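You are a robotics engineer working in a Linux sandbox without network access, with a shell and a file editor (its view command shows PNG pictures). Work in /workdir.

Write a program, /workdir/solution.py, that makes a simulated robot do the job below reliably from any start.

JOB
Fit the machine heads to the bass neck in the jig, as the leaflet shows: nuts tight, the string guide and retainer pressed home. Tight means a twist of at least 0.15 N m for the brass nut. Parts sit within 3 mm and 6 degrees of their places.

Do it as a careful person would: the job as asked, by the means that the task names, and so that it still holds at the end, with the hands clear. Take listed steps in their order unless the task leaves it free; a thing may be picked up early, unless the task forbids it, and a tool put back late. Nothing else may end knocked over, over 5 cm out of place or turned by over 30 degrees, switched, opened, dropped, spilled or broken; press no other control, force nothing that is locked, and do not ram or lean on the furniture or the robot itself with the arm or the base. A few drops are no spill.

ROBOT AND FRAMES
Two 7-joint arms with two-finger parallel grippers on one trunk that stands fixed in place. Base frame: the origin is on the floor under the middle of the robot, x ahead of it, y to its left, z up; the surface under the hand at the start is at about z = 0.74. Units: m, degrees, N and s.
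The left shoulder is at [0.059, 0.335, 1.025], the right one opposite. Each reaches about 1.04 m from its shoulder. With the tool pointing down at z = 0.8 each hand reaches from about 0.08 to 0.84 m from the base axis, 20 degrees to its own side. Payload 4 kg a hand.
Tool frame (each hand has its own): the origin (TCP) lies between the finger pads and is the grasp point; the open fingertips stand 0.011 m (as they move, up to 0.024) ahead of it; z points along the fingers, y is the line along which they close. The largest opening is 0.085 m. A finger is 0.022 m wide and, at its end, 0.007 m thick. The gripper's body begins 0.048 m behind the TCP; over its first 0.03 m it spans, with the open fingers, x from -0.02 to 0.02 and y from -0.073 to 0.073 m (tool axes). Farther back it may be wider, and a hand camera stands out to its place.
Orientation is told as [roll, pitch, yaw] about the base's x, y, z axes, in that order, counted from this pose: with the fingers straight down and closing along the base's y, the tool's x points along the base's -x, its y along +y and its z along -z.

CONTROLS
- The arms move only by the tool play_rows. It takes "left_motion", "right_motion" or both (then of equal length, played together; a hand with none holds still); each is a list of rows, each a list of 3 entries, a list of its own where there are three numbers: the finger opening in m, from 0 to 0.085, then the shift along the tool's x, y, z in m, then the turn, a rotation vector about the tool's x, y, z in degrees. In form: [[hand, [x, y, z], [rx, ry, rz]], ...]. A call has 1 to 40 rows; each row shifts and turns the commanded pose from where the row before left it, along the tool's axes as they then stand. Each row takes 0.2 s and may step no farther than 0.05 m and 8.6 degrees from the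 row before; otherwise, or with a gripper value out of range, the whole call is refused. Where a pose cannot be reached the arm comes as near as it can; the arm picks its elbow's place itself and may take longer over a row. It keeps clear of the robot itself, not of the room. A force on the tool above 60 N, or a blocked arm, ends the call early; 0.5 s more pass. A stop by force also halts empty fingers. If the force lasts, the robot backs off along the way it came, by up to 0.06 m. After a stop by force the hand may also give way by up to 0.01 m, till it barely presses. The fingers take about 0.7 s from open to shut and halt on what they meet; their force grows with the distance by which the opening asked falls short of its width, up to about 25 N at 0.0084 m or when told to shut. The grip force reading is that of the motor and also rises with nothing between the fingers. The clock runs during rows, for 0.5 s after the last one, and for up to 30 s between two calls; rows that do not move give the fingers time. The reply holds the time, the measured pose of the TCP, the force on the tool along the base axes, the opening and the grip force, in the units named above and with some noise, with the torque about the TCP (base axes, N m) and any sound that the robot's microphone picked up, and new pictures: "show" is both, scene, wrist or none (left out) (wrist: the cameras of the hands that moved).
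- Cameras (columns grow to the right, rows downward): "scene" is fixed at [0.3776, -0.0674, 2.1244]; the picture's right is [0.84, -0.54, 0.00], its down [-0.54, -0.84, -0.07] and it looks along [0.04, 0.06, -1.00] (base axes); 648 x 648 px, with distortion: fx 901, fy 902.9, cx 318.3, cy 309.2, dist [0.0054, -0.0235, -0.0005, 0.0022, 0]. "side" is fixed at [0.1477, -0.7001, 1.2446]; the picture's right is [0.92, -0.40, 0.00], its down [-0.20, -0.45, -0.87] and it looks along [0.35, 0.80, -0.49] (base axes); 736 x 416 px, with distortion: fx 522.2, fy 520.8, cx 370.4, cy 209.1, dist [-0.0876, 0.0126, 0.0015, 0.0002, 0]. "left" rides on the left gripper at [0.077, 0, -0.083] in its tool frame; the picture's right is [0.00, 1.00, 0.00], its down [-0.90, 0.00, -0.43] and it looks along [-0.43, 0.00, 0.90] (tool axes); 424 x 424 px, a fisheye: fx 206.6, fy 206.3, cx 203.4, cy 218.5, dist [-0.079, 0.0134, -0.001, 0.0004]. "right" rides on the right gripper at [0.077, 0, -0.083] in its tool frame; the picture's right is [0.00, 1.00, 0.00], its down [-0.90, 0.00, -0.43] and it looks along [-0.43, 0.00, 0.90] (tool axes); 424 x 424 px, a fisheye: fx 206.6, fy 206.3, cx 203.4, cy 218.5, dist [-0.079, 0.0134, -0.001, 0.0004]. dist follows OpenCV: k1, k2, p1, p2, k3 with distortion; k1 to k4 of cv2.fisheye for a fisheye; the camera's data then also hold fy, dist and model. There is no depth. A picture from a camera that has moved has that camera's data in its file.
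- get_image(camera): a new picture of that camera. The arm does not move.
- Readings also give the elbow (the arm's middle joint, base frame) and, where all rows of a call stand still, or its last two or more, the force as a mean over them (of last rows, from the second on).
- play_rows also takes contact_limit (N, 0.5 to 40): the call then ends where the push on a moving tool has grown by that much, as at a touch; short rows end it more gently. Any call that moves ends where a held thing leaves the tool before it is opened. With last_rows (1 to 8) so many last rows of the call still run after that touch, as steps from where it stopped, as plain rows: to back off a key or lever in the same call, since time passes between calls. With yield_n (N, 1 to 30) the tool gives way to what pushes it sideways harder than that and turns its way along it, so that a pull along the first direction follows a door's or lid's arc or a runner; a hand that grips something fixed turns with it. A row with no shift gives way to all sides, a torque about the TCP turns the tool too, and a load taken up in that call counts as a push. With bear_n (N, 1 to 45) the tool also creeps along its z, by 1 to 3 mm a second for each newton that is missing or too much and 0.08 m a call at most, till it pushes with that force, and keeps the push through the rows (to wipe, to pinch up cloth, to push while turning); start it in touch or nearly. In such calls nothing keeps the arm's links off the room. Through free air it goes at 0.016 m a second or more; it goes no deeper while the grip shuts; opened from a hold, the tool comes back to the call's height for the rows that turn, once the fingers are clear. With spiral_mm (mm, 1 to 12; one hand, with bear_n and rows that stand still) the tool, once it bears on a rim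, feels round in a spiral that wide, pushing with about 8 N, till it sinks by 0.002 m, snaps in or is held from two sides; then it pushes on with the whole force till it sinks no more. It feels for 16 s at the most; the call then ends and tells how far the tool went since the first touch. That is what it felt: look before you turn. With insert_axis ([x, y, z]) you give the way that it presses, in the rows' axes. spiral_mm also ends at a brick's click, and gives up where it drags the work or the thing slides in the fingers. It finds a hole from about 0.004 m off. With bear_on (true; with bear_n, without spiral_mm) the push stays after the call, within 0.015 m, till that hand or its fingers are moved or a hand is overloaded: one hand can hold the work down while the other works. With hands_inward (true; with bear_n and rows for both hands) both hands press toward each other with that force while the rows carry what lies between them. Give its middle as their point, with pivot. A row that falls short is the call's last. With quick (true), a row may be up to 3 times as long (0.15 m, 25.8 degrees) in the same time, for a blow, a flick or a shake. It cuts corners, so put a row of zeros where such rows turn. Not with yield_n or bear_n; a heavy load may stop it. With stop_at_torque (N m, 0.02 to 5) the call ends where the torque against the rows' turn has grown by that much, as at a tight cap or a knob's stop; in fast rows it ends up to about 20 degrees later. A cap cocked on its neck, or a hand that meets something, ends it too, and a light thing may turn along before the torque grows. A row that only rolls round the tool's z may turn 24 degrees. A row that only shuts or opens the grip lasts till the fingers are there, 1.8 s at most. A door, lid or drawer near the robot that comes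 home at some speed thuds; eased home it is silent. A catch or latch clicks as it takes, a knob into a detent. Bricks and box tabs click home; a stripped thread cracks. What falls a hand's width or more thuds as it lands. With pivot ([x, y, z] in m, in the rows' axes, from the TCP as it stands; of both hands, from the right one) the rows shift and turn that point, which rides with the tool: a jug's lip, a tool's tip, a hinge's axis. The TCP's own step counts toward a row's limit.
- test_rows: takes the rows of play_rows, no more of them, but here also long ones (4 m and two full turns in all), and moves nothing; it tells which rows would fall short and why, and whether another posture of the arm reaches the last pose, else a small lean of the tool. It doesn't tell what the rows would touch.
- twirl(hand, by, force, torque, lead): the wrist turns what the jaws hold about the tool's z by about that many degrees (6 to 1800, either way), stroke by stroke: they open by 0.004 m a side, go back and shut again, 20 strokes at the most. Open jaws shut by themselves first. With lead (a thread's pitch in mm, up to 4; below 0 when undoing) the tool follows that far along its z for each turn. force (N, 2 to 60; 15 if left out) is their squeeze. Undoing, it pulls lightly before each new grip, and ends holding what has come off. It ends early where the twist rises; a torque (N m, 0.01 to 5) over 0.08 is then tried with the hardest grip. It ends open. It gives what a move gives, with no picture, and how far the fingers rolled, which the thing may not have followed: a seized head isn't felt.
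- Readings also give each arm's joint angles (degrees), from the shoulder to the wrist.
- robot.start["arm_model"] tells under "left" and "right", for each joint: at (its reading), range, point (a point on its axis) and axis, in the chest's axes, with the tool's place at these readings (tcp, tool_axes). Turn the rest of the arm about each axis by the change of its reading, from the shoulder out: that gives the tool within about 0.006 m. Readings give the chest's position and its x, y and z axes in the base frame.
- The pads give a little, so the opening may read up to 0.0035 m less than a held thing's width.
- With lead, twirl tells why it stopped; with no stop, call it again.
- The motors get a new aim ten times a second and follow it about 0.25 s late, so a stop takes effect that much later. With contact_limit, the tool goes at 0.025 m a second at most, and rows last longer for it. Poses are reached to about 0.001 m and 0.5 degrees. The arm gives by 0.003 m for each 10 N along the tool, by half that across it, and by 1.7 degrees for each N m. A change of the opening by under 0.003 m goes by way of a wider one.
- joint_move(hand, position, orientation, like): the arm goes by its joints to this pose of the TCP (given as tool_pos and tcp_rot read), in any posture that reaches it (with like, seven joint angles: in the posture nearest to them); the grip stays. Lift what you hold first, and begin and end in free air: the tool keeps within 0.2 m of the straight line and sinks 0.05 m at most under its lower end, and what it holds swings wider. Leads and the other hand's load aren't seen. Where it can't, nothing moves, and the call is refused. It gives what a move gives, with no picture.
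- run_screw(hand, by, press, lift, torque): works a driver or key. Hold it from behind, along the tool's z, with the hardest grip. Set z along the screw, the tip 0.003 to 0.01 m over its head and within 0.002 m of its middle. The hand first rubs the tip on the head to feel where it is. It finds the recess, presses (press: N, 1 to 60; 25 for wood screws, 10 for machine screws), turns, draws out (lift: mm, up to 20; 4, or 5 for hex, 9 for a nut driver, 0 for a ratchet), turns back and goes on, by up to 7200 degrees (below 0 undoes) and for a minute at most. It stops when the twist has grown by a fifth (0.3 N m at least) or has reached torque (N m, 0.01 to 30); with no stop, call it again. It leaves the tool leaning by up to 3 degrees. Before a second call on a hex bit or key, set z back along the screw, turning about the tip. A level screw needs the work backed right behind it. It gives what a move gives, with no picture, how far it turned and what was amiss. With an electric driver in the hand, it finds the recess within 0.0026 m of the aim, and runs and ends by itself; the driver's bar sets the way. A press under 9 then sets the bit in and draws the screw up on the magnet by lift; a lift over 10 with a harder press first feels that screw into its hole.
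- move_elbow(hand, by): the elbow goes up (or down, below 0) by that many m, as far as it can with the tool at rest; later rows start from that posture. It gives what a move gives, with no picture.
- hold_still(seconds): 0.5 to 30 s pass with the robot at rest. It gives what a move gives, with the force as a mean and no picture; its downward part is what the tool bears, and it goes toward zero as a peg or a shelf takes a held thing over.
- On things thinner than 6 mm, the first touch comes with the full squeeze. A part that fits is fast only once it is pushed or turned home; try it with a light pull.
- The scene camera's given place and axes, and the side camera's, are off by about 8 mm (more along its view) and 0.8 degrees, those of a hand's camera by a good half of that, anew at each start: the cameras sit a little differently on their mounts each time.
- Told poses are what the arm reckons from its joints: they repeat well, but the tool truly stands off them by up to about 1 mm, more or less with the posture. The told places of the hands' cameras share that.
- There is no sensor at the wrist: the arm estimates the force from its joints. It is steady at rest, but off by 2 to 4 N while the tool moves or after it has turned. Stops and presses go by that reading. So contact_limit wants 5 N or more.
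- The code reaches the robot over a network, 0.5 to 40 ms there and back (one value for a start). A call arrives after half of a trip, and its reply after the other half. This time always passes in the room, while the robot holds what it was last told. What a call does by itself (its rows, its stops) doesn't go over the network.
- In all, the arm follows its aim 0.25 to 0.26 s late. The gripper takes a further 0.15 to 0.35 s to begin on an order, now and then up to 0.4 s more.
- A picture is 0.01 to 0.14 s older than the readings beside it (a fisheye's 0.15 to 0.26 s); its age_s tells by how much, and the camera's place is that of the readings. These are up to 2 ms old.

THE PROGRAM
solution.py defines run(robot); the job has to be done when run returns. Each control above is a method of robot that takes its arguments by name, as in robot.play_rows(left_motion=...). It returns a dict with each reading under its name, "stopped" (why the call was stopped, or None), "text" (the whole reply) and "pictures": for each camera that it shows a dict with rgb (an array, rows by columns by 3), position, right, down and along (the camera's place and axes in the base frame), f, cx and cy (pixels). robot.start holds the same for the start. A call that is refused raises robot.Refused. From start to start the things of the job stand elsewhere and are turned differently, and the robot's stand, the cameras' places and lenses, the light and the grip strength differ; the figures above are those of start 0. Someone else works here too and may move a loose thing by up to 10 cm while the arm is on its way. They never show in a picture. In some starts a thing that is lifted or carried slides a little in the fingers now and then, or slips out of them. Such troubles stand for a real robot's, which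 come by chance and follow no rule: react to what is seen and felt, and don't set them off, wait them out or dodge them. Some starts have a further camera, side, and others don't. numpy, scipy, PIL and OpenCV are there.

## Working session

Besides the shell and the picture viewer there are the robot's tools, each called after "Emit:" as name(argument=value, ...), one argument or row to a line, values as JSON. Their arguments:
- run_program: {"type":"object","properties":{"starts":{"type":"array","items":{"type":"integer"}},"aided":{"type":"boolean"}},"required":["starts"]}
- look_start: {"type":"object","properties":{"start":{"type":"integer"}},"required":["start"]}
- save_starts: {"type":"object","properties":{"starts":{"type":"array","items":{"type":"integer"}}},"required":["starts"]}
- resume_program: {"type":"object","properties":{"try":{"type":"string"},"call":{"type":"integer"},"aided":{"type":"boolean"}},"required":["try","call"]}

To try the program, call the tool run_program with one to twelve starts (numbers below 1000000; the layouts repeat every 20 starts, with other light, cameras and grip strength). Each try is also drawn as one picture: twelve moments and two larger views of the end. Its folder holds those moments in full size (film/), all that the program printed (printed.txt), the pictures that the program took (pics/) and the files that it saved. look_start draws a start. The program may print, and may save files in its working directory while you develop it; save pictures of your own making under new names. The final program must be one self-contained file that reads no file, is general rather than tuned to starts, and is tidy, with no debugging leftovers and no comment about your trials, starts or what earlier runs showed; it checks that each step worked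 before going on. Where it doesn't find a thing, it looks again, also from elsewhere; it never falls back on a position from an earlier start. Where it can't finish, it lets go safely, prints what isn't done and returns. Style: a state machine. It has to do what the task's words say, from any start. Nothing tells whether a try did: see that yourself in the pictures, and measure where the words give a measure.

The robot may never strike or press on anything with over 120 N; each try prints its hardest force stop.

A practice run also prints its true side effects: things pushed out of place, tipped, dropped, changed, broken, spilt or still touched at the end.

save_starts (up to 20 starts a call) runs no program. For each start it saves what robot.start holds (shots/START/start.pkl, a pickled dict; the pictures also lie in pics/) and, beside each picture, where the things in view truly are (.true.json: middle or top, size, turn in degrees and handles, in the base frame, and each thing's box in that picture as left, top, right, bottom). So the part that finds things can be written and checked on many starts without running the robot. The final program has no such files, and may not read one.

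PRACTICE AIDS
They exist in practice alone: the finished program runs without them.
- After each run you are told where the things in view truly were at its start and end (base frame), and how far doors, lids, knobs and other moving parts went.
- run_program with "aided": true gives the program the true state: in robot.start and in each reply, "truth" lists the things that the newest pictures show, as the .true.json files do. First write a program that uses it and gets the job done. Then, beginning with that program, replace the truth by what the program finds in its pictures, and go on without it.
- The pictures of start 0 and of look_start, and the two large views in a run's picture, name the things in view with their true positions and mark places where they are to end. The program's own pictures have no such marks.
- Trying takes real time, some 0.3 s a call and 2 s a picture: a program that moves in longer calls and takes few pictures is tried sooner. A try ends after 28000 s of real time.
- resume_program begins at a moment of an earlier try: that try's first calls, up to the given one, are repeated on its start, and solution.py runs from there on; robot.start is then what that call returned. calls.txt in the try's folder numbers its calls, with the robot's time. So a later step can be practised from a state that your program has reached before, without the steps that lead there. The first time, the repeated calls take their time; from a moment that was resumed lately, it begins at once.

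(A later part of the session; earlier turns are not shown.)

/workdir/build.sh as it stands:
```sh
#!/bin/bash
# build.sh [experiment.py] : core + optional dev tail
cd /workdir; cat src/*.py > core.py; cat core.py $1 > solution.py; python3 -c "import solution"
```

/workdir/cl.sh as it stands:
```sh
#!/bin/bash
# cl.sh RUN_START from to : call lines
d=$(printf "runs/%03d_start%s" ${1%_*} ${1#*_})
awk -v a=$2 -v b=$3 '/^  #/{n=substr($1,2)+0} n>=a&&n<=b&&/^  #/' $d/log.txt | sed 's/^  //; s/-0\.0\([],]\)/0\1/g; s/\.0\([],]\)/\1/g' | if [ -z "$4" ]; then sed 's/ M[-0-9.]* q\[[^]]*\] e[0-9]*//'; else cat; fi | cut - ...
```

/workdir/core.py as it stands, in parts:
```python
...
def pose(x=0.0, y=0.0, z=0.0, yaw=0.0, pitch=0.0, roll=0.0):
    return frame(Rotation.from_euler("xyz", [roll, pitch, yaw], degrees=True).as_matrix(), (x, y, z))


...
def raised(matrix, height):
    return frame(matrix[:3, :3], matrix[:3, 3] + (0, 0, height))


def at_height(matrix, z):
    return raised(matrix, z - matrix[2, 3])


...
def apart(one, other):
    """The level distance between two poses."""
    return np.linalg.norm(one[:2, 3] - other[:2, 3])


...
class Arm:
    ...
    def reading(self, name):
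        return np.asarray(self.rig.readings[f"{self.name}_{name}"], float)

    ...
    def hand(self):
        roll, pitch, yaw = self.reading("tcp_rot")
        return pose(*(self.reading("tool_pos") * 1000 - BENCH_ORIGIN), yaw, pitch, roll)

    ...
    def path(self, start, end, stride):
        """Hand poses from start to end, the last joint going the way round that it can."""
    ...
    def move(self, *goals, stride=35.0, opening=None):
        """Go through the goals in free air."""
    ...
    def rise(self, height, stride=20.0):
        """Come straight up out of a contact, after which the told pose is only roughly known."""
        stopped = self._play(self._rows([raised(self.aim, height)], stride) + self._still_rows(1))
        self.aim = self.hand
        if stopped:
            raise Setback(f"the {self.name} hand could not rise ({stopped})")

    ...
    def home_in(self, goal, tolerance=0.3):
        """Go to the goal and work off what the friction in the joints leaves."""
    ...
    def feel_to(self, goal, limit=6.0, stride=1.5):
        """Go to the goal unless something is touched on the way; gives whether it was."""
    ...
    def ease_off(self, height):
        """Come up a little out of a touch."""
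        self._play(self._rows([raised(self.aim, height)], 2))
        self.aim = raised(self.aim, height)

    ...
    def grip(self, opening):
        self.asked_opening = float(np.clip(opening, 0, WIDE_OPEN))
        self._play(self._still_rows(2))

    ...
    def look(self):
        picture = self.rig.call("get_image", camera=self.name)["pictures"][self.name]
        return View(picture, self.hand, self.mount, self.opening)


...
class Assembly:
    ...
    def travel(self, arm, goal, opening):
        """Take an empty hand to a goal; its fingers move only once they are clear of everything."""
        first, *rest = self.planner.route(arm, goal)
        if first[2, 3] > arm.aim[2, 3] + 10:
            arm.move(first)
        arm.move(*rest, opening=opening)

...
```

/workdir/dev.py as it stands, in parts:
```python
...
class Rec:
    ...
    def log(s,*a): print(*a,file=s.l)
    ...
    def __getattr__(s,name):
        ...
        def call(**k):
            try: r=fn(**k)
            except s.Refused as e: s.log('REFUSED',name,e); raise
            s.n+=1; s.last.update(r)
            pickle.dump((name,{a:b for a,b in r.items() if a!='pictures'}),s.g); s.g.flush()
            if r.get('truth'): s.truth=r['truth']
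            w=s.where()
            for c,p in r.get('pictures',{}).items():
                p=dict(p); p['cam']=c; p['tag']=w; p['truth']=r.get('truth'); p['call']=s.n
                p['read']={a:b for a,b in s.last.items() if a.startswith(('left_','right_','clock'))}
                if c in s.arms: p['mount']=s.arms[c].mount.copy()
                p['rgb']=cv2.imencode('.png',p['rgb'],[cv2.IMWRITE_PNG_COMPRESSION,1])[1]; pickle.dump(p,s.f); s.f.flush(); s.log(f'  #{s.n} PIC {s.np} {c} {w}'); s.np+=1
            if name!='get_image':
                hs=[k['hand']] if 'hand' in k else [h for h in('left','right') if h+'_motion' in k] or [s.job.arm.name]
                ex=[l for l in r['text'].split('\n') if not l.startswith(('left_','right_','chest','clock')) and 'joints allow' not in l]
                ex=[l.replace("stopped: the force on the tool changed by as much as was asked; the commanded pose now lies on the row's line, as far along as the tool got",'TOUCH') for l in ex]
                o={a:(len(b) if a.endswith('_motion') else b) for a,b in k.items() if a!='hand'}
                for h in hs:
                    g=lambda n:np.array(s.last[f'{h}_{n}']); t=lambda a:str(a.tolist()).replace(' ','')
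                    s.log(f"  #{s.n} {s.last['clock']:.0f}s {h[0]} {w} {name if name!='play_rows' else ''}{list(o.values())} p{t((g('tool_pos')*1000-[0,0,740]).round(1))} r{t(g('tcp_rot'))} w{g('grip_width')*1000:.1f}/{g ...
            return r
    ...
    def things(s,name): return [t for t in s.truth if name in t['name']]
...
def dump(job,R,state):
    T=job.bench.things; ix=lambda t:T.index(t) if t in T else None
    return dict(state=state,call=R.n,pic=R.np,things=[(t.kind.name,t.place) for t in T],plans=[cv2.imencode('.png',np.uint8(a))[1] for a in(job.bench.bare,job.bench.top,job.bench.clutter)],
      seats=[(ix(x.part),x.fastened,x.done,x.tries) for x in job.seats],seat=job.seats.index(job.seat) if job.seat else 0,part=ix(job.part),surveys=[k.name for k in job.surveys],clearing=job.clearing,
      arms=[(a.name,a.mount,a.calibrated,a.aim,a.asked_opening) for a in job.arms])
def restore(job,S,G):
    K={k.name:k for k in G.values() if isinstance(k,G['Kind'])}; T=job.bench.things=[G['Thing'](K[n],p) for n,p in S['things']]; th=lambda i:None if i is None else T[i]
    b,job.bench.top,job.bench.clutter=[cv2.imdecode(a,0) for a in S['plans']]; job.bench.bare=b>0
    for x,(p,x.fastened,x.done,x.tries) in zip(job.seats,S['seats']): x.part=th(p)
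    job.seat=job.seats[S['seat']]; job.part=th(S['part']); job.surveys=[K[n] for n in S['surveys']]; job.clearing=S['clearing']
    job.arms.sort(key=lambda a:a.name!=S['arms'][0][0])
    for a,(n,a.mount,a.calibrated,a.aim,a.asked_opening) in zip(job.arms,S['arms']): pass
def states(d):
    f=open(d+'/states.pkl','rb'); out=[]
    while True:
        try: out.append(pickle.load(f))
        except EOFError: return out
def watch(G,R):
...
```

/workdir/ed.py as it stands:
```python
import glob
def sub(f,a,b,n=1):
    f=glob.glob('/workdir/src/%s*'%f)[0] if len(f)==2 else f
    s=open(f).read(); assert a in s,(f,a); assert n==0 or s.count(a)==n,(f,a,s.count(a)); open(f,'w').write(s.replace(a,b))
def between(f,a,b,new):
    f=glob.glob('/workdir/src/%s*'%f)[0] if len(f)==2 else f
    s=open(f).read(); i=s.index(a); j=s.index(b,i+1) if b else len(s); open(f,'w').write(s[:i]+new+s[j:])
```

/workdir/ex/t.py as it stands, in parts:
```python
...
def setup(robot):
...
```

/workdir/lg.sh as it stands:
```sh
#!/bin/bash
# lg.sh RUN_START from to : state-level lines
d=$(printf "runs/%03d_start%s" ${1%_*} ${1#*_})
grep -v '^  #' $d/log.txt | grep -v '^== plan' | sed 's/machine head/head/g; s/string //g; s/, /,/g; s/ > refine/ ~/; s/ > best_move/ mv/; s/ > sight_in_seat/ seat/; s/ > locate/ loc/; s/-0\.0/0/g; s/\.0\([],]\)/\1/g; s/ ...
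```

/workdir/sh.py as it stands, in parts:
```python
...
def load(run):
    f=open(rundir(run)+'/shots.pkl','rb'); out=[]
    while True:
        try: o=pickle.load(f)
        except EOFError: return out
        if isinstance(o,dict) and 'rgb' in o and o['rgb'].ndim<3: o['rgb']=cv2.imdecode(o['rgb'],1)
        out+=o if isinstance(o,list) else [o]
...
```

```bash
cd /workdir && ./cl.sh 15_100 335 351 | cut -c1-150; ./cl.sh 15_100 362 369 | cut -c1-150; grep -h "pick/grip" runs/015_start10*/log.txt | cut -c1-130
```

```text
#335 578s r pick/feel_to [7, 6] p[606.2,-19.9,51] r[0.1,0,-158.9] w36.3/0 F[2,-1,0]
#336 579s r pick/home_in/move [2] p[606.3,-19.8,51.4] r[0.1,0,-158.9] w35.9/0 F[2,-1,0]
#337 581s r pick/feel_to [9, 6] p[606.3,-19.9,39.4] r[0.1,0,-159.4] w35.9/0 F[-1,0,-1]
#338 583s r pick/grip [2] p[606.3,-19.9,39.4] r[0.1,0,-159.5] w23.9/27 F[0,0,-1]
#339 585s r pick/move [8] p[606.7,-19.9,57.1] r[0.1,0,-159.5] w23.9/28 F[0,0,-2]
#340 588s r fit/carry/move [13] p[509.5,100.4,103.2] r[-0.3,0.1,-135.4] w23.9/27 F[-1,1,0]
#341 PIC 96 right fit/sight_over_seat
#342 589s r fit/home_in/move [2] p[509.2,100.7,97] r[0,0.9,-135.5] w23.9/27 F[0,0,0]
#343 590s r fit/home_in/move [2] p[509.2,100.7,96.9] r[0,0.9,-135.5] w23.9/27 F[-1,0,0]
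#344 591s r fit/home_in/move [2] p[510.4,100.8,96.7] r[0,0.9,-135] w23.9/28 F[0,1,-1]
#345 592s r fit/home_in/move [2] p[509.8,100.2,96.8] r[0,0.9,-135] w23.9/27 F[0,1,0]
#346 593s r fit/home_in/move [2] p[509.1,100.7,95.9] r[0,0.9,-135.5] w23.9/27 F[0,1,0]
#347 594s r fit/home_in/move [2] p[509.9,101.6,97] r[0,0.9,-135.5] w23.9/27 F[0,0,0]
#348 595s r fit/home_in/move [2] p[509.7,100.1,96.7] r[0,0.9,-135.5] w23.9/27 F[-1,0,-1]
#349 599s r fit/feel_to [20, 6] p[509.8,100.7,66.7] r[0,0.9,-135.5] w23.9/26 F[0,2,0] stopped in row 20 (right hand): the force on the tool changed by
#350 601s r fit/let_go/grip [2] p[509.8,100.7,66.6] r[0,0.9,-135.5] w35.9/0 F[0,2,0]
#351 602s r let_go/withdraw/rise [6] p[509.7,100.5,107.2] r[0,0.9,-135.5] w35.9/0 F[0,0,0]
#362 616s r pick/feel_to [7, 6] p[606.6,-73.6,50.6] r[-0.3,0,-158.8] w35.9/0 F[0,-1,1]
#363 617s r pick/home_in/move [2] p[606.9,-73.5,51.1] r[-0.3,0.1,-158.8] w35.9/0 F[0,0,1]
#364 618s r pick/home_in/move [2] p[606.5,-73.6,51.3] r[0.2,0.3,-159.3] w35.9/0 F[1,-1,0]
#365 619s r pick/home_in/move [2] p[605.9,-73.6,51.5] r[0,-0.1,-159] w35.9/0 F[-2,0,0]
#366 621s r pick/feel_to [9, 6] p[605.8,-73.7,38.8] r[0,-0.1,-158.9] w35.9/0 F[2,1,2]
#367 623s r pick/grip [2] p[606,-73.5,39.9] r[0,-0.1,-158.9] w16.0/0 F[1,2,2]
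#368 624s r recover/let_go/grip [2] p[606,-73.5,39.9] r[0,-0.1,-158.9] w35.9/0 F[1,2,1]
#369 626s r let_go/withdraw/rise [7] p[605.9,-73.3,107] r[0,-0.1,-158.9] w35.9/0 F[2,1,0]
  #71 138s l pick/grip [2] p[603.9,152.0,30.1] r[0.0,0.0,69.0] w27.9/22 F[0,1,1] M0.0 q[4,56,-28,77,29,54,73] e523
  #102 182s l pick/grip [2] p[571.8,321.0,30.5] r[-0.2,0.1,92.9] w27.9/24 F[0,-2,1] M0.02 q[-12,49,-22,92,24,44,67] e564
  #128 223s l pick/grip [2] p[349.4,324.8,29.2] r[-0.2,-0.1,21.8] w27.9/23 F[-1,-1,1] M0.08 q[-21,35,-29,135,52,21,105] e631
  #161 268s l pick/grip [2] p[428.5,407.5,30.2] r[-0.1,0.2,27.3] w27.9/27 F[0,0,0] M0.03 q[-37,42,-36,118,45,34,122] e599
  #221 377s l pick/grip [2] p[436.4,30.4,25.0] r[0.4,0.2,108.8] w20.8/27 F[0,0,0] M-0.25 q[25,47,-21,98,24,40,13] e575
  #248 433s l pick/grip [2] p[433.7,-175.4,24.9] r[0.0,0.0,-9.2] w20.8/22 F[1,0,0] M-0.12 q[35,68,-46,62,46,68,111] e450
  #278 485s r pick/grip [2] p[482.0,-305.6,25.6] r[0.3,0.1,-75.1] w20.8/28 F[0,-1,0] M-0.03 q[-4,40,-10,111,13,30,90] e607
  #307 533s r pick/grip [2] p[348.5,-88.8,47.6] r[0.1,0.1,-88.7] w47.7/24 F[0,-1,-1] M0.03 q[32,34,-11,119,13,28,39] e634
  #338 583s r pick/grip [2] p[606.3,-19.9,39.4] r[0.1,0.0,-159.5] w23.9/27 F[0,0,-1] M-0.06 q[32,58,5,62,-5,60,-6] e507
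  #367 623s r pick/grip [2] p[606.0,-73.5,39.9] r[0.0,-0.1,-158.9] w16.0/0 F[1,2,2] M0.09 q[28,55,5,70,-5,56,-1] e527
  #528 865s r pick/grip [2] p[606.5,-127.9,39.6] r[0.1,0.1,-17.7] w23.5/28 F[0,0,1] M0.21 q[7,56,-26,74,26,56,124] e524
  #556 910s r pick/grip [2] p[606.8,-181.8,39.2] r[-0.3,0.1,-164.3] w23.9/28 F[0,0,1] M-0.03 q[17,51,4,80,-5,50,4] e551
  #69 149s l pick/grip [2] p[630.9,108.0,30.5] r[-0.1,0.1,44.2] w28.2/29 F[-1,-2,1] M-0.08 q[16,57,-11,67,11,56,108] e512
  #98 194s l pick/grip [2] p[388.5,42.5,30.3] r[0.0,0.0,91.6] w28.2/23 F[-1,-1,-1] M0.28 q[39,40,-2,108,3,32,45] e607
  #130 238s l pick/grip [2] p[386.6,165.5,30.5] r[0.2,-0.1,21.6] w28.2/28 F[1,0,1] M0.0 q[14,37,-17,121,25,26,107] e623
  #162 284s l pick/grip [2] p[741.8,156.1,30.0] r[-0.1,-0.1,176.2] w28.2/23 F[0,-2,0] M0.21 q[16,72,6,33,-6,76,-8] e417
  #258 439s r pick/grip [2] p[538.5,-444.1,25.1] r[-0.1,-0.1,-65.8] w21.1/25 F[0,1,1] M0.04 q[-32,50,-30,96,34,44,100] e560
  #281 482s r pick/grip [2] p[375.1,-248.5,48.2] r[-0.2,-0.1,-92.8] w47.7/28 F[0,2,-1] M-0.1 q[-1,32,-20,128,26,24,47] e643
  #312 537s r pick/grip [2] p[637.1,-179.0,39.9] r[0.0,-0.2,-171.2] w25.0/28 F[1,-2,1] M0.04 q[12,54,-5,71,5,55,-9] e530
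  #376 636s r pick/grip [2] p[641.2,-234.6,38.7] r[0.0,0.0,-14.1] w23.7/28 F[1,1,0] M0.16 q[-7,58,-33,73,33,58,135] e510
  #446 739s r pick/grip [2] p[644.4,-288.7,39.8] r[0.2,0.0,-13.6] w23.7/28 F[0,0,0] M0.1 q[-12,57,-31,74,31,58,142] e515
  #468 770s r pick/grip [2] p[650.2,-257.0,35.8] r[0.4,0.1,-89.2] w15.7/2 F[-2,1,5] M-0.04 q[-2,56,-17,72,18,54,72] e524
  #494 804s r pick/grip [2] p[654.8,-257.8,35.8] r[-0.2,0.2,122.0] w14.7/1 F[1,0,5] M-0.06 q[15,55,16,72,-16,55,-54] e525
  #514 830s r pick/grip [2] p[654.5,-260.6,36.0] r[-0.1,-0.2,90.4] w14.7/0 F[1,0,-1] M0.02 q[18,56,22,72,-22,56,-81] e520 stopped 
  #537 862s r pick/grip [2] p[652.8,-258.7,35.9] r[0.3,0.2,-58.0] w15.4/1 F[-1,-1,0] M-0.1 q[-7,58,-28,71,27,57,98] e511 stopped i
  #563 897s r pick/grip [2] p[656.8,-257.8,35.9] r[-0.2,0.2,120.0] w14.4/0 F[0,0,-1] M0.1 q[14,55,14,71,-14,55,-57] e524 stopped i
  #599 955s r pick/grip [2] p[656.5,-260.7,35.9] r[0.3,0.0,-88.7] w16.0/0 F[0,1,7] M-0.16 q[-1,56,-15,70,15,55,75] e522
  #620 985s r pick/grip [2] p[657.4,-261.7,35.7] r[0.0,0.0,91.1] w16.0/0 F[-2,0,7] M-0.04 q[19,57,26,71,-26,58,-78] e514
  #646 1021s r pick/grip [2] p[656.1,-260.2,35.9] r[0.1,-0.3,-59.4] w14.7/0 F[1,-1,0] M-0.08 q[-3,57,-20,70,20,56,101] e518 stoppe
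  #672 1058s r pick/grip [2] p[658.0,-262.2,35.7] r[0.0,0.1,-118.8] w16.0/0 F[0,0,7] M-0.06 q[2,56,-9,70,9,55,49] e524
  #692 1088s r pick/grip [2] p[660.6,-260.2,35.9] r[0.0,0.0,119.3] w15.4/2 F[-2,-1,7] M-0.2 q[15,56,18,70,-18,57,-56] e519
  #712 1127s r pick/grip [2] p[661.3,-260.0,35.8] r[0.1,0.0,-88.2] w15.4/0 F[-1,0,6] M-0.16 q[1,56,-12,69,12,56,78] e520
  #743 1181s r pick/grip [2] p[663.1,-259.6,35.7] r[-0.3,0.0,91.3] w15.7/0 F[0,0,6] M-0.18 q[20,58,28,70,-28,59,-77] e509
```

```bash
cd /workdir && ./lg.sh 15_101 | awk '/#4[34][0-9] /{f=1} f' | head -24 | cut -c1-150;  ./cl.sh 15_101 443 452 | cut -c1-170
```

```text
== locate washer5 washer #432 pic146 712s
 loc washer [645.6,-287.9,17,1.1,0] 0.41=0.72*0.57 err[1.6,-0.9,0] t0
 mv right cost 0.0/0.0 w25/36 [645.6,-287.9,39.3,-13.9,0] -> [560.8,-49.2,71.3,13.8,0]
== pick washer5 washer #437 pic148 727s
 ~ washer [644.5,-288.2,17,1.2,0] 0.68=0.79*0.86 err[0.5,-1.2,0] t0 d[-1.1,-0.2,0,0,0,0]
== fit washer5 washer #447 pic149 741s
!! fit Setback('the right hand fell short of its goal (stopped in row 5 (right hand): the held thing left the tool; the commanded pose is now the meas
SAY fit: the right hand fell short of its goal (stopped in row 5 (right hand): the held thing left the tool; the commanded pose is now the measured on
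== recover washer5 washer #448 pic149 742s
== search washer5 washer #450 pic149 744s
 > find_small washer [651,-259.1,10,0.2,0] 0.43=0.70*0.62 err[-1,-1.1,0] t180
== locate washer5 washer #458 pic153 755s
 loc washer [652.1,-257,10,0.9,0] 0.38=0.68*0.55 err[0.1,1,0] t180
 mv right cost 0.9/2.1 w25/36 [652.1,-257,34.3,-89.1,0] -> [560.8,-49.2,73.3,-91.2,0]
== pick washer5 washer #462 pic155 760s
 ~ washer [649.9,-257.4,10,0.9,0] 0.54=0.77*0.70 err[-2.1,0.6,0] t180 d[-2.2,-0.4,0,0,0,0]
!! pick Setback('the washer is not in the fingers')
SAY pick: the washer is not in the fingers
== recover washer5 washer #468 pic156 770s
== search washer5 washer #470 pic156 774s
 > find_small washer [652.9,-258.1,10,0.5,0] 0.37=0.69*0.53 err[-0.1,0.9,0] t180
== locate washer5 washer #478 pic160 785s
 loc washer [654,-259.3,10,1.7,0] 0.40=0.70*0.57 err[1,-0.3,0] t180
 mv right cost 0.8/2.0 w25/36 [654,-259.3,34.3,121.7,0] -> [560.8,-49.2,73.3,148.8,0]
#443 734s r pick/home_in/move [2] p[644.1,-288.2,50.9] r[0.2,0,-13.6] w35.5/0 F[1,0,1]
#444 735s r pick/home_in/move [2] p[644.4,-288.3,51.2] r[0.2,0,-13.6] w35.5/0 F[0,0,1]
#445 737s r pick/feel_to [8, 6] p[644.4,-288.7,39.8] r[0.2,0,-13.6] w35.5/0 F[0,0,0]
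#446 739s r pick/grip [2] p[644.4,-288.7,39.8] r[0.2,0,-13.6] w23.7/28 F[0,0,0]
#447 741s r pick/move [8] p[644.9,-288.7,57.8] r[0.2,0,-13.6] w23.7/28 F[1,0,-1]
#448 742s r fit/carry/move [17] p[639.7,-275.6,106.1] r[0,0.2,-12.4] w13.1/0 F[0,-1,-1] stopped in row 5 (right hand): the held thing left the tool; the commanded pose is
#449 743s r recover/let_go/grip [2] p[639.8,-276.4,106.1] r[-0.1,0.2,-12.5] w35.8/0 F[0,-1,-1]
#450 744s r let_go/withdraw/rise [2] p[640.1,-276.7,115.9] r[-0.1,0.2,-12.5] w35.8/0 F[0,-1,-1]
#451 746s r search/move [7] p[672,-369.9,126.9] r[-0.2,0.2,-12.4] w85.1/0 F[0,0,0]
#452 PIC 149 right search
```

```bash
cd /workdir && ./cl.sh 15_101 464 469 | cut -c1-150; ./cl.sh 15_101 491 494 | cut -c1-150;  ./cl.sh 15_101 511 514 | cut -c1-190
```

```text
#464 PIC 155 right pick
#465 765s r pick/feel_to [7, 6] p[649.8,-257.7,45.4] r[0.1,0,-89.2] w35.8/0 F[0,-2,0]
#466 766s r pick/home_in/move [2] p[649.9,-257.7,45.8] r[0.1,0,-89.2] w35.8/0 F[0,-2,0]
#467 768s r pick/feel_to [10, 6] p[650.2,-257.2,33.1] r[0,0,-89.2] w35.8/0 F[-1,1,2]
#468 770s r pick/grip [2] p[650.2,-257,35.8] r[0.4,0.1,-89.2] w15.7/2 F[-2,1,5]
#469 772s r recover/let_go/grip [2] p[650,-257,35.9] r[0.2,0,-89.2] w35.5/0 F[0,0,-2]
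#491 799s r pick/home_in/move [2] p[654.3,-257.7,46.3] r[0.1,0,121.6] w35.5/0 F[1,0,1]
#492 800s r pick/home_in/move [2] p[653.2,-258.1,46.1] r[0.1,0,121.6] w35.5/0 F[0,0,1]
#493 803s r pick/feel_to [10, 6] p[653.5,-258.1,33.1] r[0,0,121.6] w35.5/0 F[0,0,2]
#494 804s r pick/grip [2] p[654.8,-257.8,35.8] r[-0.2,0.2,122] w14.7/1 F[1,0,5]
#511 825s r pick/feel_to [7, 6] p[653.1,-260.2,46.3] r[0.3,0.2,90] w35.5/0 F[1,0,2]
#512 826s r pick/home_in/move [2] p[653.3,-260.3,46.4] r[0.2,0.2,90] w35.5/0 F[1,0,2]
#513 828s r pick/feel_to [10, 6] p[653.4,-260.8,33] r[0.1,-0.3,90.5] w35.8/1 F[0,0,2]
#514 830s r pick/grip [2] p[654.5,-260.6,36] r[-0.1,-0.2,90.4] w14.7/0 F[1,0,-1] stopped in row 2 (right hand): the held thing left the tool; the commanded pose is now the measured one
```

```bash
cd /workdir && cat > /tmp/e.py <<'EOF'
from ed import *
between('/workdir/dev.py','def go(',None,'''def setup(robot,G,resume=None):
    R=Rec(robot)
    if resume: R.start={**pickle.load(open(resume[0]+'/start.pkl','rb')),**{k:v for k,v in robot.start.items() if k!='pictures'}}
    pickle.dump(dict(R.start),open('start.pkl','wb'))
    watch(G,R); job=R.job=G['Assembly'](R); R.arms={a.name:a for a in job.arms}; job.first=None
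    if resume:
        S=[S for S in states(resume[0]) if S['call']==resume[1]][0]; restore(job,S,G); job.first=S['state']
    return job,R
def go(robot,G,resume=None):
    job,R=setup(robot,G,resume)
    if job.first not in(None,'choose'):
        job.choose=lambda:(job.__dict__.pop('choose'),G['State'][job.first.upper()])[1]
    try: job.run()
    except Exception: R.log(traceback.format_exc()); print(traceback.format_exc()[-600:])
    print('done',sum(s.done for s in job.seats),'of 15; setbacks',sum(l.startswith('!!') for l in open('log.txt')))
''')
sub('/workdir/dev.py','''ex=[l.replace("stopped: the force on the tool changed by as much as was asked; the commanded pose now lies on the row's line, as far along as the tool got",'TOUCH') for l in ex]''','''ex=['TOUCH' if 'changed by as much as was asked' in l else 'LEFT THE TOOL' if 'held thing left' in l else l for l in ex]''')
EOF
python3 - < /tmp/e.py
grep -n "^ *45[01]\b" runs/015_start101/calls.txt | cut -c1-150
cat > ex/w.py <<'EOF'


def run(robot):
    import sys; sys.path.insert(0,'/workdir'); import dev
    job,R=dev.setup(robot,globals(),('/workdir/runs/015_start101',450))
    arm=job.arm
    def where(near):
        arm.look(); t=min([t for t in R.things('washer')],key=lambda t:np.linalg.norm(np.array(t['centre'][:2])*1000-near)); return np.array(t['centre'])*1000-[0,0,740],t['tilt']
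    p=np.array([652,-258,11.])
    trials=[(6,0.7,(22,)),(6,0,(22,)),(6,0,(27,23)),(6,1.5,(27,23)),(6,0,(20,)),(12,0,(22,)),(12,0,(18,)),(20,0,(16,))]
    for k,(lim,ease,steps) in enumerate(trials*2):
        try:
            job.travel(arm,pose(p[0],p[1],p[2]+60,-20),36)
            p,tilt=where(p[:2])
            g=pose(p[0],p[1],p[2]+23,-90 if p[2]>5 else -20)
            arm.home_in(raised(g,8))
            hit=arm.feel_to(raised(g,-10),limit=lim,stride=1); z0=arm.hand[2,3]; a0=arm.aim[2,3]
            if lim>6: arm.ease_off(-0.3*lim)
            if ease: arm.ease_off(ease)
            f0=arm.reading('contact_force')[2]
            for s in steps: arm.grip(s)
            w=arm.opening; z1=arm.hand[2,3]; f1=arm.reading('contact_force')[2]; gf=float(arm.reading('gripper_force'))
            arm.rise(10,3); arm.rise(60)
            q,t2=where(p[:2])
            print(k,lim,ease,steps,'floor %.0f tilt %d touch %.1f aim %.1f F%.0f -> z %.1f F%.0f w%.1f/%.0f | w%.1f dz %.0f tilt %d'%(p[2],tilt,z0,a0,f0,z1,f1,w,gf,arm.opening,q[2]-p[2],t2))
            if q[2]-p[2]>30:
                if k>=7: p=np.array([430.,-120,1]); g=pose(430,-120,24,-20)
                arm.move(at_height(arm.aim,130),at_height(g,130),raised(g,8)) if apart(g,arm.aim)>20 else arm.move(raised(g,8))
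                arm.feel_to(raised(g,-4)); arm.grip(36); arm.rise(30)
            else: p=q; arm.grip(36)
        except Setback as e: print(k,e); arm.grip(36); arm.rise(30)
EOF
./build.sh ex/w.py; python3 - <<'EOF'
import sys; sys.path.insert(0,'/workdir')
import dev
S=[S for S in dev.states('/workdir/runs/015_start101') if S['call']==450][0]
for n,p in S['things']: print(n,p[:3,3].round())
EOF
```

```text
450:450 744.3 s play_rows
451:451 746.3 s play_rows
jig [535. -18.   0.]
leaflet [ 696. -128.   -0.]
washer board [ 624. -302.   -0.]
machine head [559. -51.  12.]
machine head [511. -49.  12.]
machine head [559.  14.  12.]
machine head [511.  14.  12.]
washer [ 640. -276.   83.]
washer [ 649. -341.   17.]
nut [ 709. -446.    0.]
nut [ 452. -210.    0.]
nut [ 479. -283.    2.]
string guide [547. 272.   0.]
string retainer [ 589. -126.   -0.]
neck [537. -17.  28.]
cradle [382. -61.   0.]
nut [407.  68.   3.]
washer [531. 351.  10.]
washer [530. 553.   9.]
```

```bash
cd /workdir && sed -i 's/430\.,-120/470.,-410/; s/pose(430,-120/pose(470,-410/' ex/w.py && ./build.sh ex/w.py
```

```text
(no output)
```

Emit:
resume_program(
  try="015_start101",
  call=450,
  aided=true,
)

```text
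start 101: the program crashed; ended at 956 s after 133 calls; force stops 0; side effects: hs neck is still touched; picture: runs/016_start101/film.png
truly, at the start (base frame, m): machine head middle [0.367, 0.158, 0.77], turned -68.0 degrees; machine head middle [0.388, 0.065, 0.77], turned -179.0 degrees; machine head middle [0.764, 0.156, 0.77], turned 86.0 degrees; machine head middle [0.615, 0.094, 0.77], turned -45.0 degrees; bass neck middle [0.376, -0.239, 0.774], turned -92.0 degrees; washer middle [0.637, -0.179, 0.758], turned -86.0 degrees; washer middle [0.641, -0.233, 0.758], turned -86.0 degrees; washer middle [0.644, -0.287, 0.758], turned -86.0 degrees; washer middle [0.648, -0.341, 0.758], turned -86.0 degrees; brass nut middle [0.478, -0.285, 0.744], turned 150.0 degrees; brass nut middle [0.452, -0.21, 0.744], turned -15.0 degrees; brass nut middle [0.709, -0.445, 0.744], turned -60.0 degrees; brass nut middle [0.539, -0.444, 0.744], turned -35.0 degrees; white string guide middle [0.547, 0.273, 0.745], turned 98.0 degrees; black string retainer middle [0.588, -0.126, 0.75], turned 82.0 degrees; green parts board middle [0.624, -0.301, 0.748], turned -86.0 degrees
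truly, at the end (base frame, m): machine head middle [0.497, -0.078, 0.786], turned -66.0 degrees; machine head middle [0.549, 0.018, 0.787], turned 111.0 degrees; machine head middle [0.471, -0.029, 0.781], turned -45.0 degrees; machine head middle [0.581, -0.047, 0.783], turned 90.0 degrees; bass neck middle [0.609, -0.187, 0.778], turned -61.0 degrees; washer middle [0.559, -0.046, 0.79], turned -31.0 degrees; washer middle [0.559, -0.046, 0.791], turned -21.0 degrees; washer middle [0.705, -0.25, 0.75], turned 92.0 degrees; washer middle [0.691, -0.311, 0.751], turned -47.0 degrees; brass nut middle [0.478, -0.285, 0.744], turned 150.0 degrees; brass nut middle [0.452, -0.21, 0.744], turned -15.0 degrees; brass nut middle [0.709, -0.445, 0.744], turned -60.0 degrees; brass nut middle [0.405, 0.069, 0.744], turned 0.0 degrees; white string guide middle [0.547, 0.273, 0.745], turned 98.0 degrees; black string retainer middle [0.588, -0.126, 0.75], turned 82.0 degrees; green parts board middle [0.66, -0.291, 0.748], turned -85.0 degrees
Traceback (most recent call last):
  File "solution.py", line 1763, in run
    arm.home_in(raised(g,8))
    ~~~~~~~~~~~^^^^^^^^^^^^^
  File "solution.py", line 952, in home_in
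    self.move(goal, stride=12)
    ~~~~~~~~~^^^^^^^^^^^^^^^^^
  File "solution.py", line 930, in move
    raise Setback(f"the {self.name} hand fell short of its goal ({stopped or 'out of reach'})")
<run_path>.Setback: the right hand fell short of its goal (out of reach)

During handling of the above exception, another exception occurred:

Traceback (most recent call last):
  File "solution.py", line 1778, in run
    except Setback as e: print(k,e); arm.grip(36); arm.rise(30)
                                                   ~~~~~~~~^^^^
  File "solution.py", line 938, in rise
    raise Setback(f"the {self.name} hand could not rise ({stopped})")
<run_path>.Setback: the right hand could not rise (stopped in row 3 (right hand): the held thing left the tool; the commanded pose is now the measured one)
```

```bash
cd /workdir; head -20 runs/016_start101/printed.txt | cut -c1-160; ./cl.sh 16_101 1 32 | cut -c1-130
```

```text
Traceback (most recent call last):
  File "solution.py", line 1763, in run
    arm.home_in(raised(g,8))
    ~~~~~~~~~~~^^^^^^^^^^^^^
  File "solution.py", line 952, in home_in
    self.move(goal, stride=12)
    ~~~~~~~~~^^^^^^^^^^^^^^^^^
  File "solution.py", line 930, in move
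    raise Setback(f"the {self.name} hand fell short of its goal ({stopped or 'out of reach'})")
<run_path>.Setback: the right hand fell short of its goal (out of reach)

During handling of the above exception, another exception occurred:

Traceback (most recent call last):
  File "solution.py", line 1778, in run
    except Setback as e: print(k,e); arm.grip(36); arm.rise(30)
#1 746s r move [3] p[651.5,-258,71] r[0,-0.2,-19.9] w35.8/0 F[0,0,-1]
#2 PIC 0 right where
#3 748s r home_in/move [12] p[652.5,-257.6,42.7] r[-0.2,0.1,-90.1] w35.8/0 F[-3,2,-1]
#4 749s r home_in/move [2] p[651.8,-257.7,42.3] r[-0.2,0.1,-90.1] w35.8/0 F[-3,2,-1]
#5 750s r home_in/move [2] p[651.6,-258,41.5] r[0.3,0,-90.1] w35.8/0 F[-2,2,-1]
#6 751s r home_in/move [2] p[651.7,-258.1,41.4] r[0.3,0,-90.1] w35.8/0 F[-2,2,-1]
#7 752s r home_in/move [2] p[652.5,-258.4,42.1] r[-0.2,0.1,-89.6] w35.8/0 F[-3,2,0]
#8 753s r home_in/move [2] p[652.4,-258.2,42] r[-0.2,0.1,-90.1] w35.8/0 F[-2,2,0]
#9 754s r home_in/move [2] p[651.3,-257.8,42.3] r[-0.2,0.1,-90.1] w35.8/0 F[-2,2,-1]
#10 758s r feel_to [21, 6] p[652,-257.8,32.9] r[-0.1,0,-90.1] w36.5/0 F[0,0,1] TOUCH
#11 758s r ease_off [1] p[651.9,-257.8,33] r[0,0,-90.1] w35.8/0 F[0,0,0]
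#12 760s r grip [2] p[651.9,-257.6,34.2] r[0.1,0,-90.1] w23.7/2 F[0,0,2]
#13 762s r rise [7] p[651.5,-258,43.6] r[0,0,-90.1] w23.0/2 F[0,0,-1]
#14 762s r rise [7] p[651.9,-258.4,49.9] r[0.1,0,-90.1] w22.1/0 F[-1,0,1] LEFT THE TOOL
#15 764s r grip [2] p[651.4,-257.8,49.9] r[0.1,0,-90.1] w35.8/0 F[-1,1,0]
#16 765s r rise [3] p[651.3,-258.1,79.6] r[0.1,0,-90.1] w35.8/0 F[0,0,-1]
#17 766s r move [2] p[651.6,-258,105.4] r[0.2,0,-90.1] w35.8/0 F[0,0,0]
#18 769s r move [13] p[652,-257.7,70.7] r[0,0.1,-20.1] w35.8/0 F[1,-2,0]
#19 PIC 1 right where
#20 772s r home_in/move [12] p[653.1,-259,42.4] r[0.1,0,-89.9] w35.8/0 F[0,1,-1]
#21 776s r feel_to [21, 6] p[652.8,-258.7,32.9] r[0,0,-89.9] w36.5/0 F[0,0,1] TOUCH
#22 777s r grip [2] p[653.5,-258.5,34.6] r[0.2,0,-89.9] w23.0/1 F[0,0,2]
#23 779s r rise [7] p[653.2,-258.7,42.6] r[0,0,-89.9] w22.4/0 F[0,-1,-1]
#24 781s r rise [7] p[653.1,-258.7,102.7] r[0.1,0,-89.9] w22.4/0 F[0,0,-1]
#25 PIC 2 right where
#26 782s r grip [2] p[653.1,-258.7,102.7] r[0.1,0,-89.9] w36.5/0 F[0,0,-1]
#27 785s r move [13] p[652.9,-258.8,70.5] r[0,0.1,-20.1] w36.5/0 F[2,-2,1]
#28 PIC 3 right where
#29 788s r home_in/move [12] p[653.2,-258.8,42.1] r[-0.2,0.1,-90] w36.5/0 F[-1,0,0]
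#30 792s r feel_to [21, 6] p[653.1,-258.7,32.8] r[-0.3,0.1,-90] w36.5/1 F[0,-1,1] TOUCH
#31 793s r grip [2] p[653.6,-258.7,33.6] r[-0.2,0,-89.9] w27.5/0 F[1,0,3]
#32 795s r grip [2] p[653.5,-258.6,33.8] r[0,0,-89.9] w23.7/1 F[1,0,3]
```

```bash
cd /workdir && grep SAY runs/016_start101/log.txt | cut -c1-160;  ./cl.sh 16_101 60 133 | grep -v "home_in\|PIC" | cut -c1-110 | sed -n 1,45p
```

```text
SAY 0 the right hand could not rise (stopped in row 3 (right hand): the held thing left the tool; the commanded pose is now the measured one)
SAY 1 6 0 (22,) floor 11 tilt 180 touch 32.9 aim 32.9 F1 -> z 34.6 F2 w23.0/1 | w22.4 dz 0 tilt 180
SAY 2 6 0 (27, 23) floor 11 tilt 180 touch 32.8 aim 32.8 F1 -> z 33.8 F3 w23.7/1 | w23.7 dz 68 tilt 180
SAY 3 6 1.5 (27, 23) floor 11 tilt 180 touch 32.6 aim 32.6 F-0 -> z 34.1 F0 w23.7/1 | w23.7 dz 0 tilt 180
SAY 4 the right hand could not rise (stopped in row 5 (right hand): the held thing left the tool; the commanded pose is now the measured one)
SAY 5 12 0 (22,) floor 11 tilt 180 touch 32.6 aim 32.6 F6 -> z 34.0 F8 w23.7/3 | w23.7 dz 64 tilt 180
SAY 6 the right hand could not rise (stopped in row 6 (right hand): the held thing left the tool; the commanded pose is now the measured one)
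SAY 7 the right hand could not rise (stopped in row 7 (right hand): the held thing left the tool; the commanded pose is now the measured one)
SAY 8 6 0.7 (22,) floor 11 tilt 180 touch 32.9 aim 32.9 F0 -> z 34.3 F2 w23.0/3 | w23.0 dz 69 tilt 180
SAY 8 the right hand fell short of its goal (stopped in row 4 (right hand): the held thing left the tool; the commanded pose is now the measured one)
SAY 9 the right hand fell short of its goal (out of reach)
SAY 10 the right hand fell short of its goal (out of reach)
#60 838s r grip [2] p[654.8,-258.5,35.3] r[0.2,-0.1,-90.2] w20.8/3 F[-1,0,3]
#61 840s r rise [7] p[653,-259.1,36.5] r[0,-0.1,-90.2] w19.5/0 F[-2,0,0] LEFT THE TOOL
#62 841s r grip [2] p[653.3,-259,37] r[0.1,-0.1,-90.2] w36.5/0 F[-2,0,0]
#63 842s r rise [3] p[653.7,-258.7,66.7] r[0.1,-0.1,-90.2] w36.5/0 F[-2,-1,0]
#64 843s r move [3] p[653.8,-258.8,104.8] r[0.1,-0.1,-90.2] w36.5/0 F[-2,0,0]
#65 846s r move [13] p[653.3,-258.8,70.8] r[0.2,0,-20.3] w36.5/0 F[2,-2,2]
#74 859s r feel_to [21, 12] p[654.3,-259.8,32.6] r[-0.3,0,-90] w36.8/1 F[-2,0,2] TOUCH
#75 860s r ease_off [2] p[654.6,-259.8,32.5] r[-0.2,0,-90] w37.1/1 F[-3,-1,6]
#76 862s r grip [2] p[655,-259.6,34] r[0.3,-0.1,-90.1] w23.7/3 F[-2,-1,8]
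#77 863s r rise [7] p[653.7,-259.8,39.2] r[0.3,-0.1,-90] w23.7/3 F[-1,0,-1]
#78 865s r rise [7] p[654.3,-259.6,98.9] r[0.3,-0.1,-90.1] w23.7/2 F[-1,-2,-1]
#80 866s r move [3] p[653.4,-260.2,41.8] r[-0.4,-0.1,-89.7] w23.0/2 F[0,0,1]
#81 869s r feel_to [10, 6] p[654.1,-260,34.3] r[-0.4,-0.1,-89.7] w23.0/2 F[0,0,0] TOUCH
#82 870s r grip [2] p[654.1,-260,34.2] r[-0.4,-0.1,-89.7] w35.8/0 F[1,0,0]
#83 872s r rise [3] p[653.7,-259.9,64.1] r[-0.4,-0.1,-89.7] w35.8/0 F[-1,0,-1]
#84 873s r move [3] p[654,-260.4,105.8] r[-0.3,0,-89.7] w35.8/0 F[0,0,-1]
#85 876s r move [13] p[653.1,-259.8,70.8] r[0,0,-20.1] w35.8/0 F[3,-3,-1]
#94 888s r feel_to [21, 12] p[654.2,-260.5,33.2] r[-0.1,0.1,-90] w35.8/0 F[0,0,2] TOUCH
#95 889s r ease_off [2] p[654.7,-260.5,32.9] r[-0.2,0.1,-90] w36.5/2 F[-2,0,7]
#96 891s r grip [2] p[655.1,-260.5,34.3] r[0.2,0.1,-90] w22.7/13 F[-1,0,9]
#97 892s r rise [7] p[653.8,-261.1,36.3] r[0,0.1,-90] w17.3/0 F[0,0,1] LEFT THE TOOL
#98 894s r grip [2] p[653.8,-261.1,36.2] r[0,0.1,-90] w36.5/0 F[0,0,1]
#99 895s r rise [3] p[654,-260.7,66.8] r[0,0.1,-90] w36.5/0 F[0,1,0]
#100 896s r move [3] p[654.1,-260.8,104] r[0,0.1,-90] w36.5/0 F[0,0,-1]
#101 899s r move [13] p[653.6,-260.8,70.2] r[0.1,0.1,-20] w36.5/0 F[3,-2,1]
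#104 906s r feel_to [20, 20] p[655.8,-260.9,32.5] r[-0.3,0,-89.8] w37.8/4 F[-4,0,15]
#105 908s r ease_off [6] p[656.1,-260.9,32.4] r[-0.4,0,-89.8] w38.4/6 F[-6,0,23]
#106 910s r grip [2] p[658.7,-260.6,35.4] r[1,0.1,-89.9] w19.2/10 F[-5,0,24]
#107 912s r rise [7] p[655.9,-260.5,35.6] r[0.5,-0.1,-89.9] w16.0/0 F[-1,1,4] LEFT THE TOOL
#108 914s r grip [2] p[655.6,-260.4,35.8] r[0.4,-0.1,-89.9] w35.8/0 F[0,1,0]
#109 915s r rise [3] p[656.4,-260.4,63.3] r[0.4,-0.1,-89.9] w35.8/0 F[0,0,-2]
#110 916s r move [3] p[656.6,-260,105.4] r[0.4,-0.1,-89.9] w35.8/0 F[0,1,-2]
#111 920s r move [13] p[654.2,-261.4,70.7] r[0.2,-0.1,-20.1] w35.8/0 F[2,-2,1]
#114 926s r feel_to [21, 6] p[662.3,-260.6,32.9] r[-0.2,0,-89.7] w35.8/0 F[-1,1,0] TOUCH
#115 927s r ease_off [1] p[662.3,-260.6,32.9] r[-0.2,0,-89.7] w35.8/0 F[-2,1,0]
#116 928s r grip [2] p[662,-261.1,34.3] r[-0.2,0.1,-89.7] w23.0/3 F[0,2,2]
#117 930s r rise [7] p[662,-260.5,42.9] r[-0.2,0,-89.7] w23.0/2 F[0,0,-1]
#118 932s r rise [7] p[661.5,-261.4,103.5] r[-0.2,0,-89.7] w23.0/3 F[-1,0,-1]
#120 933s r move [18] p[653.3,-268.7,128.6] r[0.1,-0.2,-87.1] w22.1/0 F[-1,-1,0] LEFT THE TOOL
#121 935s r grip [2] p[652.3,-267.1,128.4] r[0.1,-0.1,-87.1] w35.8/0 F[-1,0,-1]
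#122 936s r rise [3] p[652.1,-267.5,158.2] r[0.1,-0.1,-87.1] w35.8/0 F[0,1,-1]
#123 939s r move [14] p[470.6,-410.5,61.1] r[0.2,0.4,-19.6] w35.8/0 F[2,-2,0]
#126 945s r grip [2] p[662.1,-343.3,53.6] r[0.5,0,-89.9] w39.7/2 F[1,-2,4]
#127 946s r rise [3] p[659.6,-343.6,79.7] r[0.1,-0.1,-89.8] w50.6/0 F[0,0,-2]
#128 947s r move [2] p[659.5,-343.7,102.4] r[0.1,-0.1,-89.8] w36.5/0 F[0,0,0]
```

```bash
cd /workdir && cat > ex/w.py <<'EOF'


def run(robot):
    import sys; sys.path.insert(0,'/workdir'); import dev
    job,R=dev.setup(robot,globals(),('/workdir/runs/015_start101',450))
    arm=job.arm
    def where(near):
        arm.look(); t=min([t for t in R.things('washer')],key=lambda t:np.linalg.norm(np.array(t['centre'][:2])*1000-near)); return np.array(t['centre'])*1000-[0,0,740],t['tilt'],t['yaw']
    p=np.array([652,-258,11.]); home=np.array([615,-262,11.])
    job.travel(arm,pose(p[0],p[1],p[2]+60,-90),33)
    trials=[(d,a) for a in(23.3,22.6,21.8,20.8) for d in(1.5,4.5)]
    for k,(deep,ask) in enumerate(trials*3):
        s=''; t0=R.last['clock']
        try:
            p,tilt,yaw=where(p[:2])
            if np.linalg.norm(p-home)>60: break
            g=pose(p[0],p[1],p[2]+23,-90)
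            arm.move(raised(g,25),raised(g,6),stride=10,opening=33)
            arm.feel_to(raised(g,-10),stride=1.5); arm.ease_off(-deep); z0=arm.hand[2,3]
            arm.grip(27); arm.grip(ask); t0=R.last['clock']
            s='z%.0f t%d y%d %.1f>%.1f F%.0f w%.1f/%.1f'%(p[2],tilt,yaw,z0,arm.hand[2,3],arm.reading('contact_force')[2],arm.opening,float(arm.reading('gripper_force')))
            arm.rise(deep+5,2); s+=' %.1f'%arm.opening
            h=pose(*home[:2],home[2]+23+14,-90)
            for gg in (at_height(arm.aim,h[2,3]),h,h@pose(20,0,0,30),h@pose(-20,0,0,0),h@pose(20,0,0,30),h):
                arm.move(gg,stride=20); s+=' %.1f'%arm.opening
            q,t2,_=where(arm.hand[:2,3]); s+=' HELD t%d'%t2 if q[2]>p[2]+8 else ' none'
            if q[2]>p[2]+8: arm.move(raised(h,-12)); p=q
        except Setback as e: s+=' LOST %.1fs'%(R.last['clock']-t0); p=arm.hand[:3,3]
        print(k,deep,ask,s); arm.grip(33); arm.rise(20)
EOF
./build.sh ex/w.py
```

```text
(no output)
```

Emit:
resume_program(
  try="015_start101",
  call=450,
  aided=true,
)

```text
start 101: the program ran to its end; ended at 1213 s after 336 calls; force stops 0; side effects: none; picture: runs/017_start101/film.png
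truly, at the start (base frame, m): machine head middle [0.367, 0.158, 0.77], turned -68.0 degrees; machine head middle [0.388, 0.065, 0.77], turned -179.0 degrees; machine head middle [0.764, 0.156, 0.77], turned 86.0 degrees; machine head middle [0.615, 0.094, 0.77], turned -45.0 degrees; bass neck middle [0.376, -0.239, 0.774], turned -92.0 degrees; washer middle [0.637, -0.179, 0.758], turned -86.0 degrees; washer middle [0.641, -0.233, 0.758], turned -86.0 degrees; washer middle [0.644, -0.287, 0.758], turned -86.0 degrees; washer middle [0.648, -0.341, 0.758], turned -86.0 degrees; brass nut middle [0.478, -0.285, 0.744], turned 150.0 degrees; brass nut middle [0.452, -0.21, 0.744], turned -15.0 degrees; brass nut middle [0.709, -0.445, 0.744], turned -60.0 degrees; brass nut middle [0.539, -0.444, 0.744], turned -35.0 degrees; white string guide middle [0.547, 0.273, 0.745], turned 98.0 degrees; black string retainer middle [0.588, -0.126, 0.75], turned 82.0 degrees; green parts board middle [0.624, -0.301, 0.748], turned -86.0 degrees
truly, at the end (base frame, m): machine head middle [0.489, -0.049, 0.782], turned -90.0 degrees; machine head middle [0.581, 0.015, 0.782], turned 90.0 degrees; machine head middle [0.489, 0.015, 0.782], turned -90.0 degrees; machine head middle [0.581, -0.049, 0.782], turned 90.0 degrees; bass neck middle [0.536, -0.195, 0.78], turned -90.0 degrees; washer middle [0.56, -0.05, 0.785], turned -58.0 degrees; washer middle [0.618, -0.27, 0.751], turned 103.0 degrees; washer middle [0.664, -0.343, 0.758], turned -91.0 degrees; brass nut middle [0.478, -0.285, 0.744], turned 150.0 degrees; brass nut middle [0.452, -0.21, 0.744], turned -15.0 degrees; brass nut middle [0.709, -0.445, 0.744], turned -60.0 degrees; brass nut middle [0.405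, 0.069, 0.744], turned 0.0 degrees; white string guide middle [0.547, 0.273, 0.745], turned 98.0 degrees; black string retainer middle [0.588, -0.126, 0.75], turned 82.0 degrees; green parts board middle [0.644, -0.301, 0.748], turned -91.0 degrees; neck leaflet middle [0.791, -0.125, 0.873], turned -90.0 degrees
```

```bash
cd /workdir; grep SAY runs/017_start101/log.txt | cut -c5-160
```

```text
0 1.5 23.3 z11 t180 y88 33.3>33.7 F4 w23.7/1.0 23.7 23.7 23.7 23.7 23.0 23.0 23.0 none
1 4.5 23.3 z11 t180 y108 33.1>34.8 F9 w23.0/2.5 22.4 22.4 22.4 22.4 22.4 22.4 22.4 none
2 1.5 22.6 z11 t180 y108 33.4>35.1 F4 w23.0/1.1 23.0 23.0 23.0 23.0 23.0 23.0 23.0 none
3 4.5 22.6 z11 t180 y107 33.2>35.1 F11 w22.1/3.2 LOST 1.9s
4 1.5 21.8 z11 t180 y108 33.2>35.6 F5 w21.1/1.6 22.1 22.1 22.1 22.1 22.1 22.1 22.1 none
5 4.5 21.8 z11 t180 y108 33.2>35.3 F10 w21.1/3.1 LOST 1.9s
6 1.5 20.8 z11 t180 y108 33.1>35.3 F6 w21.1/2.2 20.8 20.8 20.8 20.8 20.8 20.8 20.8 none
7 4.5 20.8 z11 t180 y108 33.2>35.3 F10 w20.8/0.1 20.8 20.8 20.8 20.8 20.8 20.8 20.8 none
8 1.5 23.3 z11 t180 y108 33.2>35.2 F5 w22.4/0.3 23.0 23.0 23.0 23.0 23.0 23.0 23.0 none
9 4.5 23.3 z11 t180 y107 33.1>34.0 F8 w24.3/2.0 23.7 24.0 23.7 23.7 24.0 23.7 23.7 none
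10 1.5 22.6 z11 t180 y107 33.3>35.3 F6 w22.1/1.3 22.4 22.4 22.4 22.4 22.4 22.4 22.4 none
11 4.5 22.6 z11 t180 y107 33.1>35.0 F9 w22.7/2.3 22.1 22.1 22.1 22.1 22.1 22.1 22.1 none
12 1.5 21.8 z11 t180 y107 33.1>35.1 F6 w22.1/0.3 21.8 21.8 21.8 21.8 21.8 21.8 21.8 none
13 4.5 21.8 z11 t180 y107 33.0>35.1 F10 w22.1/2.9 LOST 1.8s
14 1.5 20.8 z11 t180 y107 33.2>35.4 F7 w21.8/1.6 21.1 21.1 21.1 21.1 21.1 21.1 21.1 none
15 4.5 20.8 z11 t180 y106 33.2>35.7 F11 w20.5/3.4 LOST 1.8s
16 1.5 23.3 z11 t180 y106 33.2>32.6 F2 w38.1/0.1 23.0 23.0 23.0 23.0 23.0 23.0 23.0 none
17 4.5 23.3 z11 t180 y104 32.8>34.1 F8 w24.0/2.4 22.7 22.7 22.7 22.7 22.7 22.7 22.7 none
18 1.5 22.6 z11 t180 y103 33.0>34.8 F6 w23.0/1.7 22.4 22.4 22.4 22.4 22.4 22.4 22.4 none
19 4.5 22.6 z11 t180 y104 32.9>35.1 F10 w23.0/0.2 LOST 1.9s
20 1.5 21.8 z11 t180 y103 33.1>35.1 F6 w22.4/0.9 21.8 21.8 21.8 21.8 21.8 21.8 21.8 none
21 4.5 21.8 z11 t180 y104 32.5>34.9 F11 w23.0/3.2 LOST 1.9s
22 1.5 20.8 z11 t180 y103 33.0>35.5 F7 w21.1/0.4 20.8 20.8 20.8 20.8 20.8 20.8 20.8 none
23 4.5 20.8 z11 t180 y103 32.9>35.5 F11 w20.5/0.0 LOST 1.7s
```

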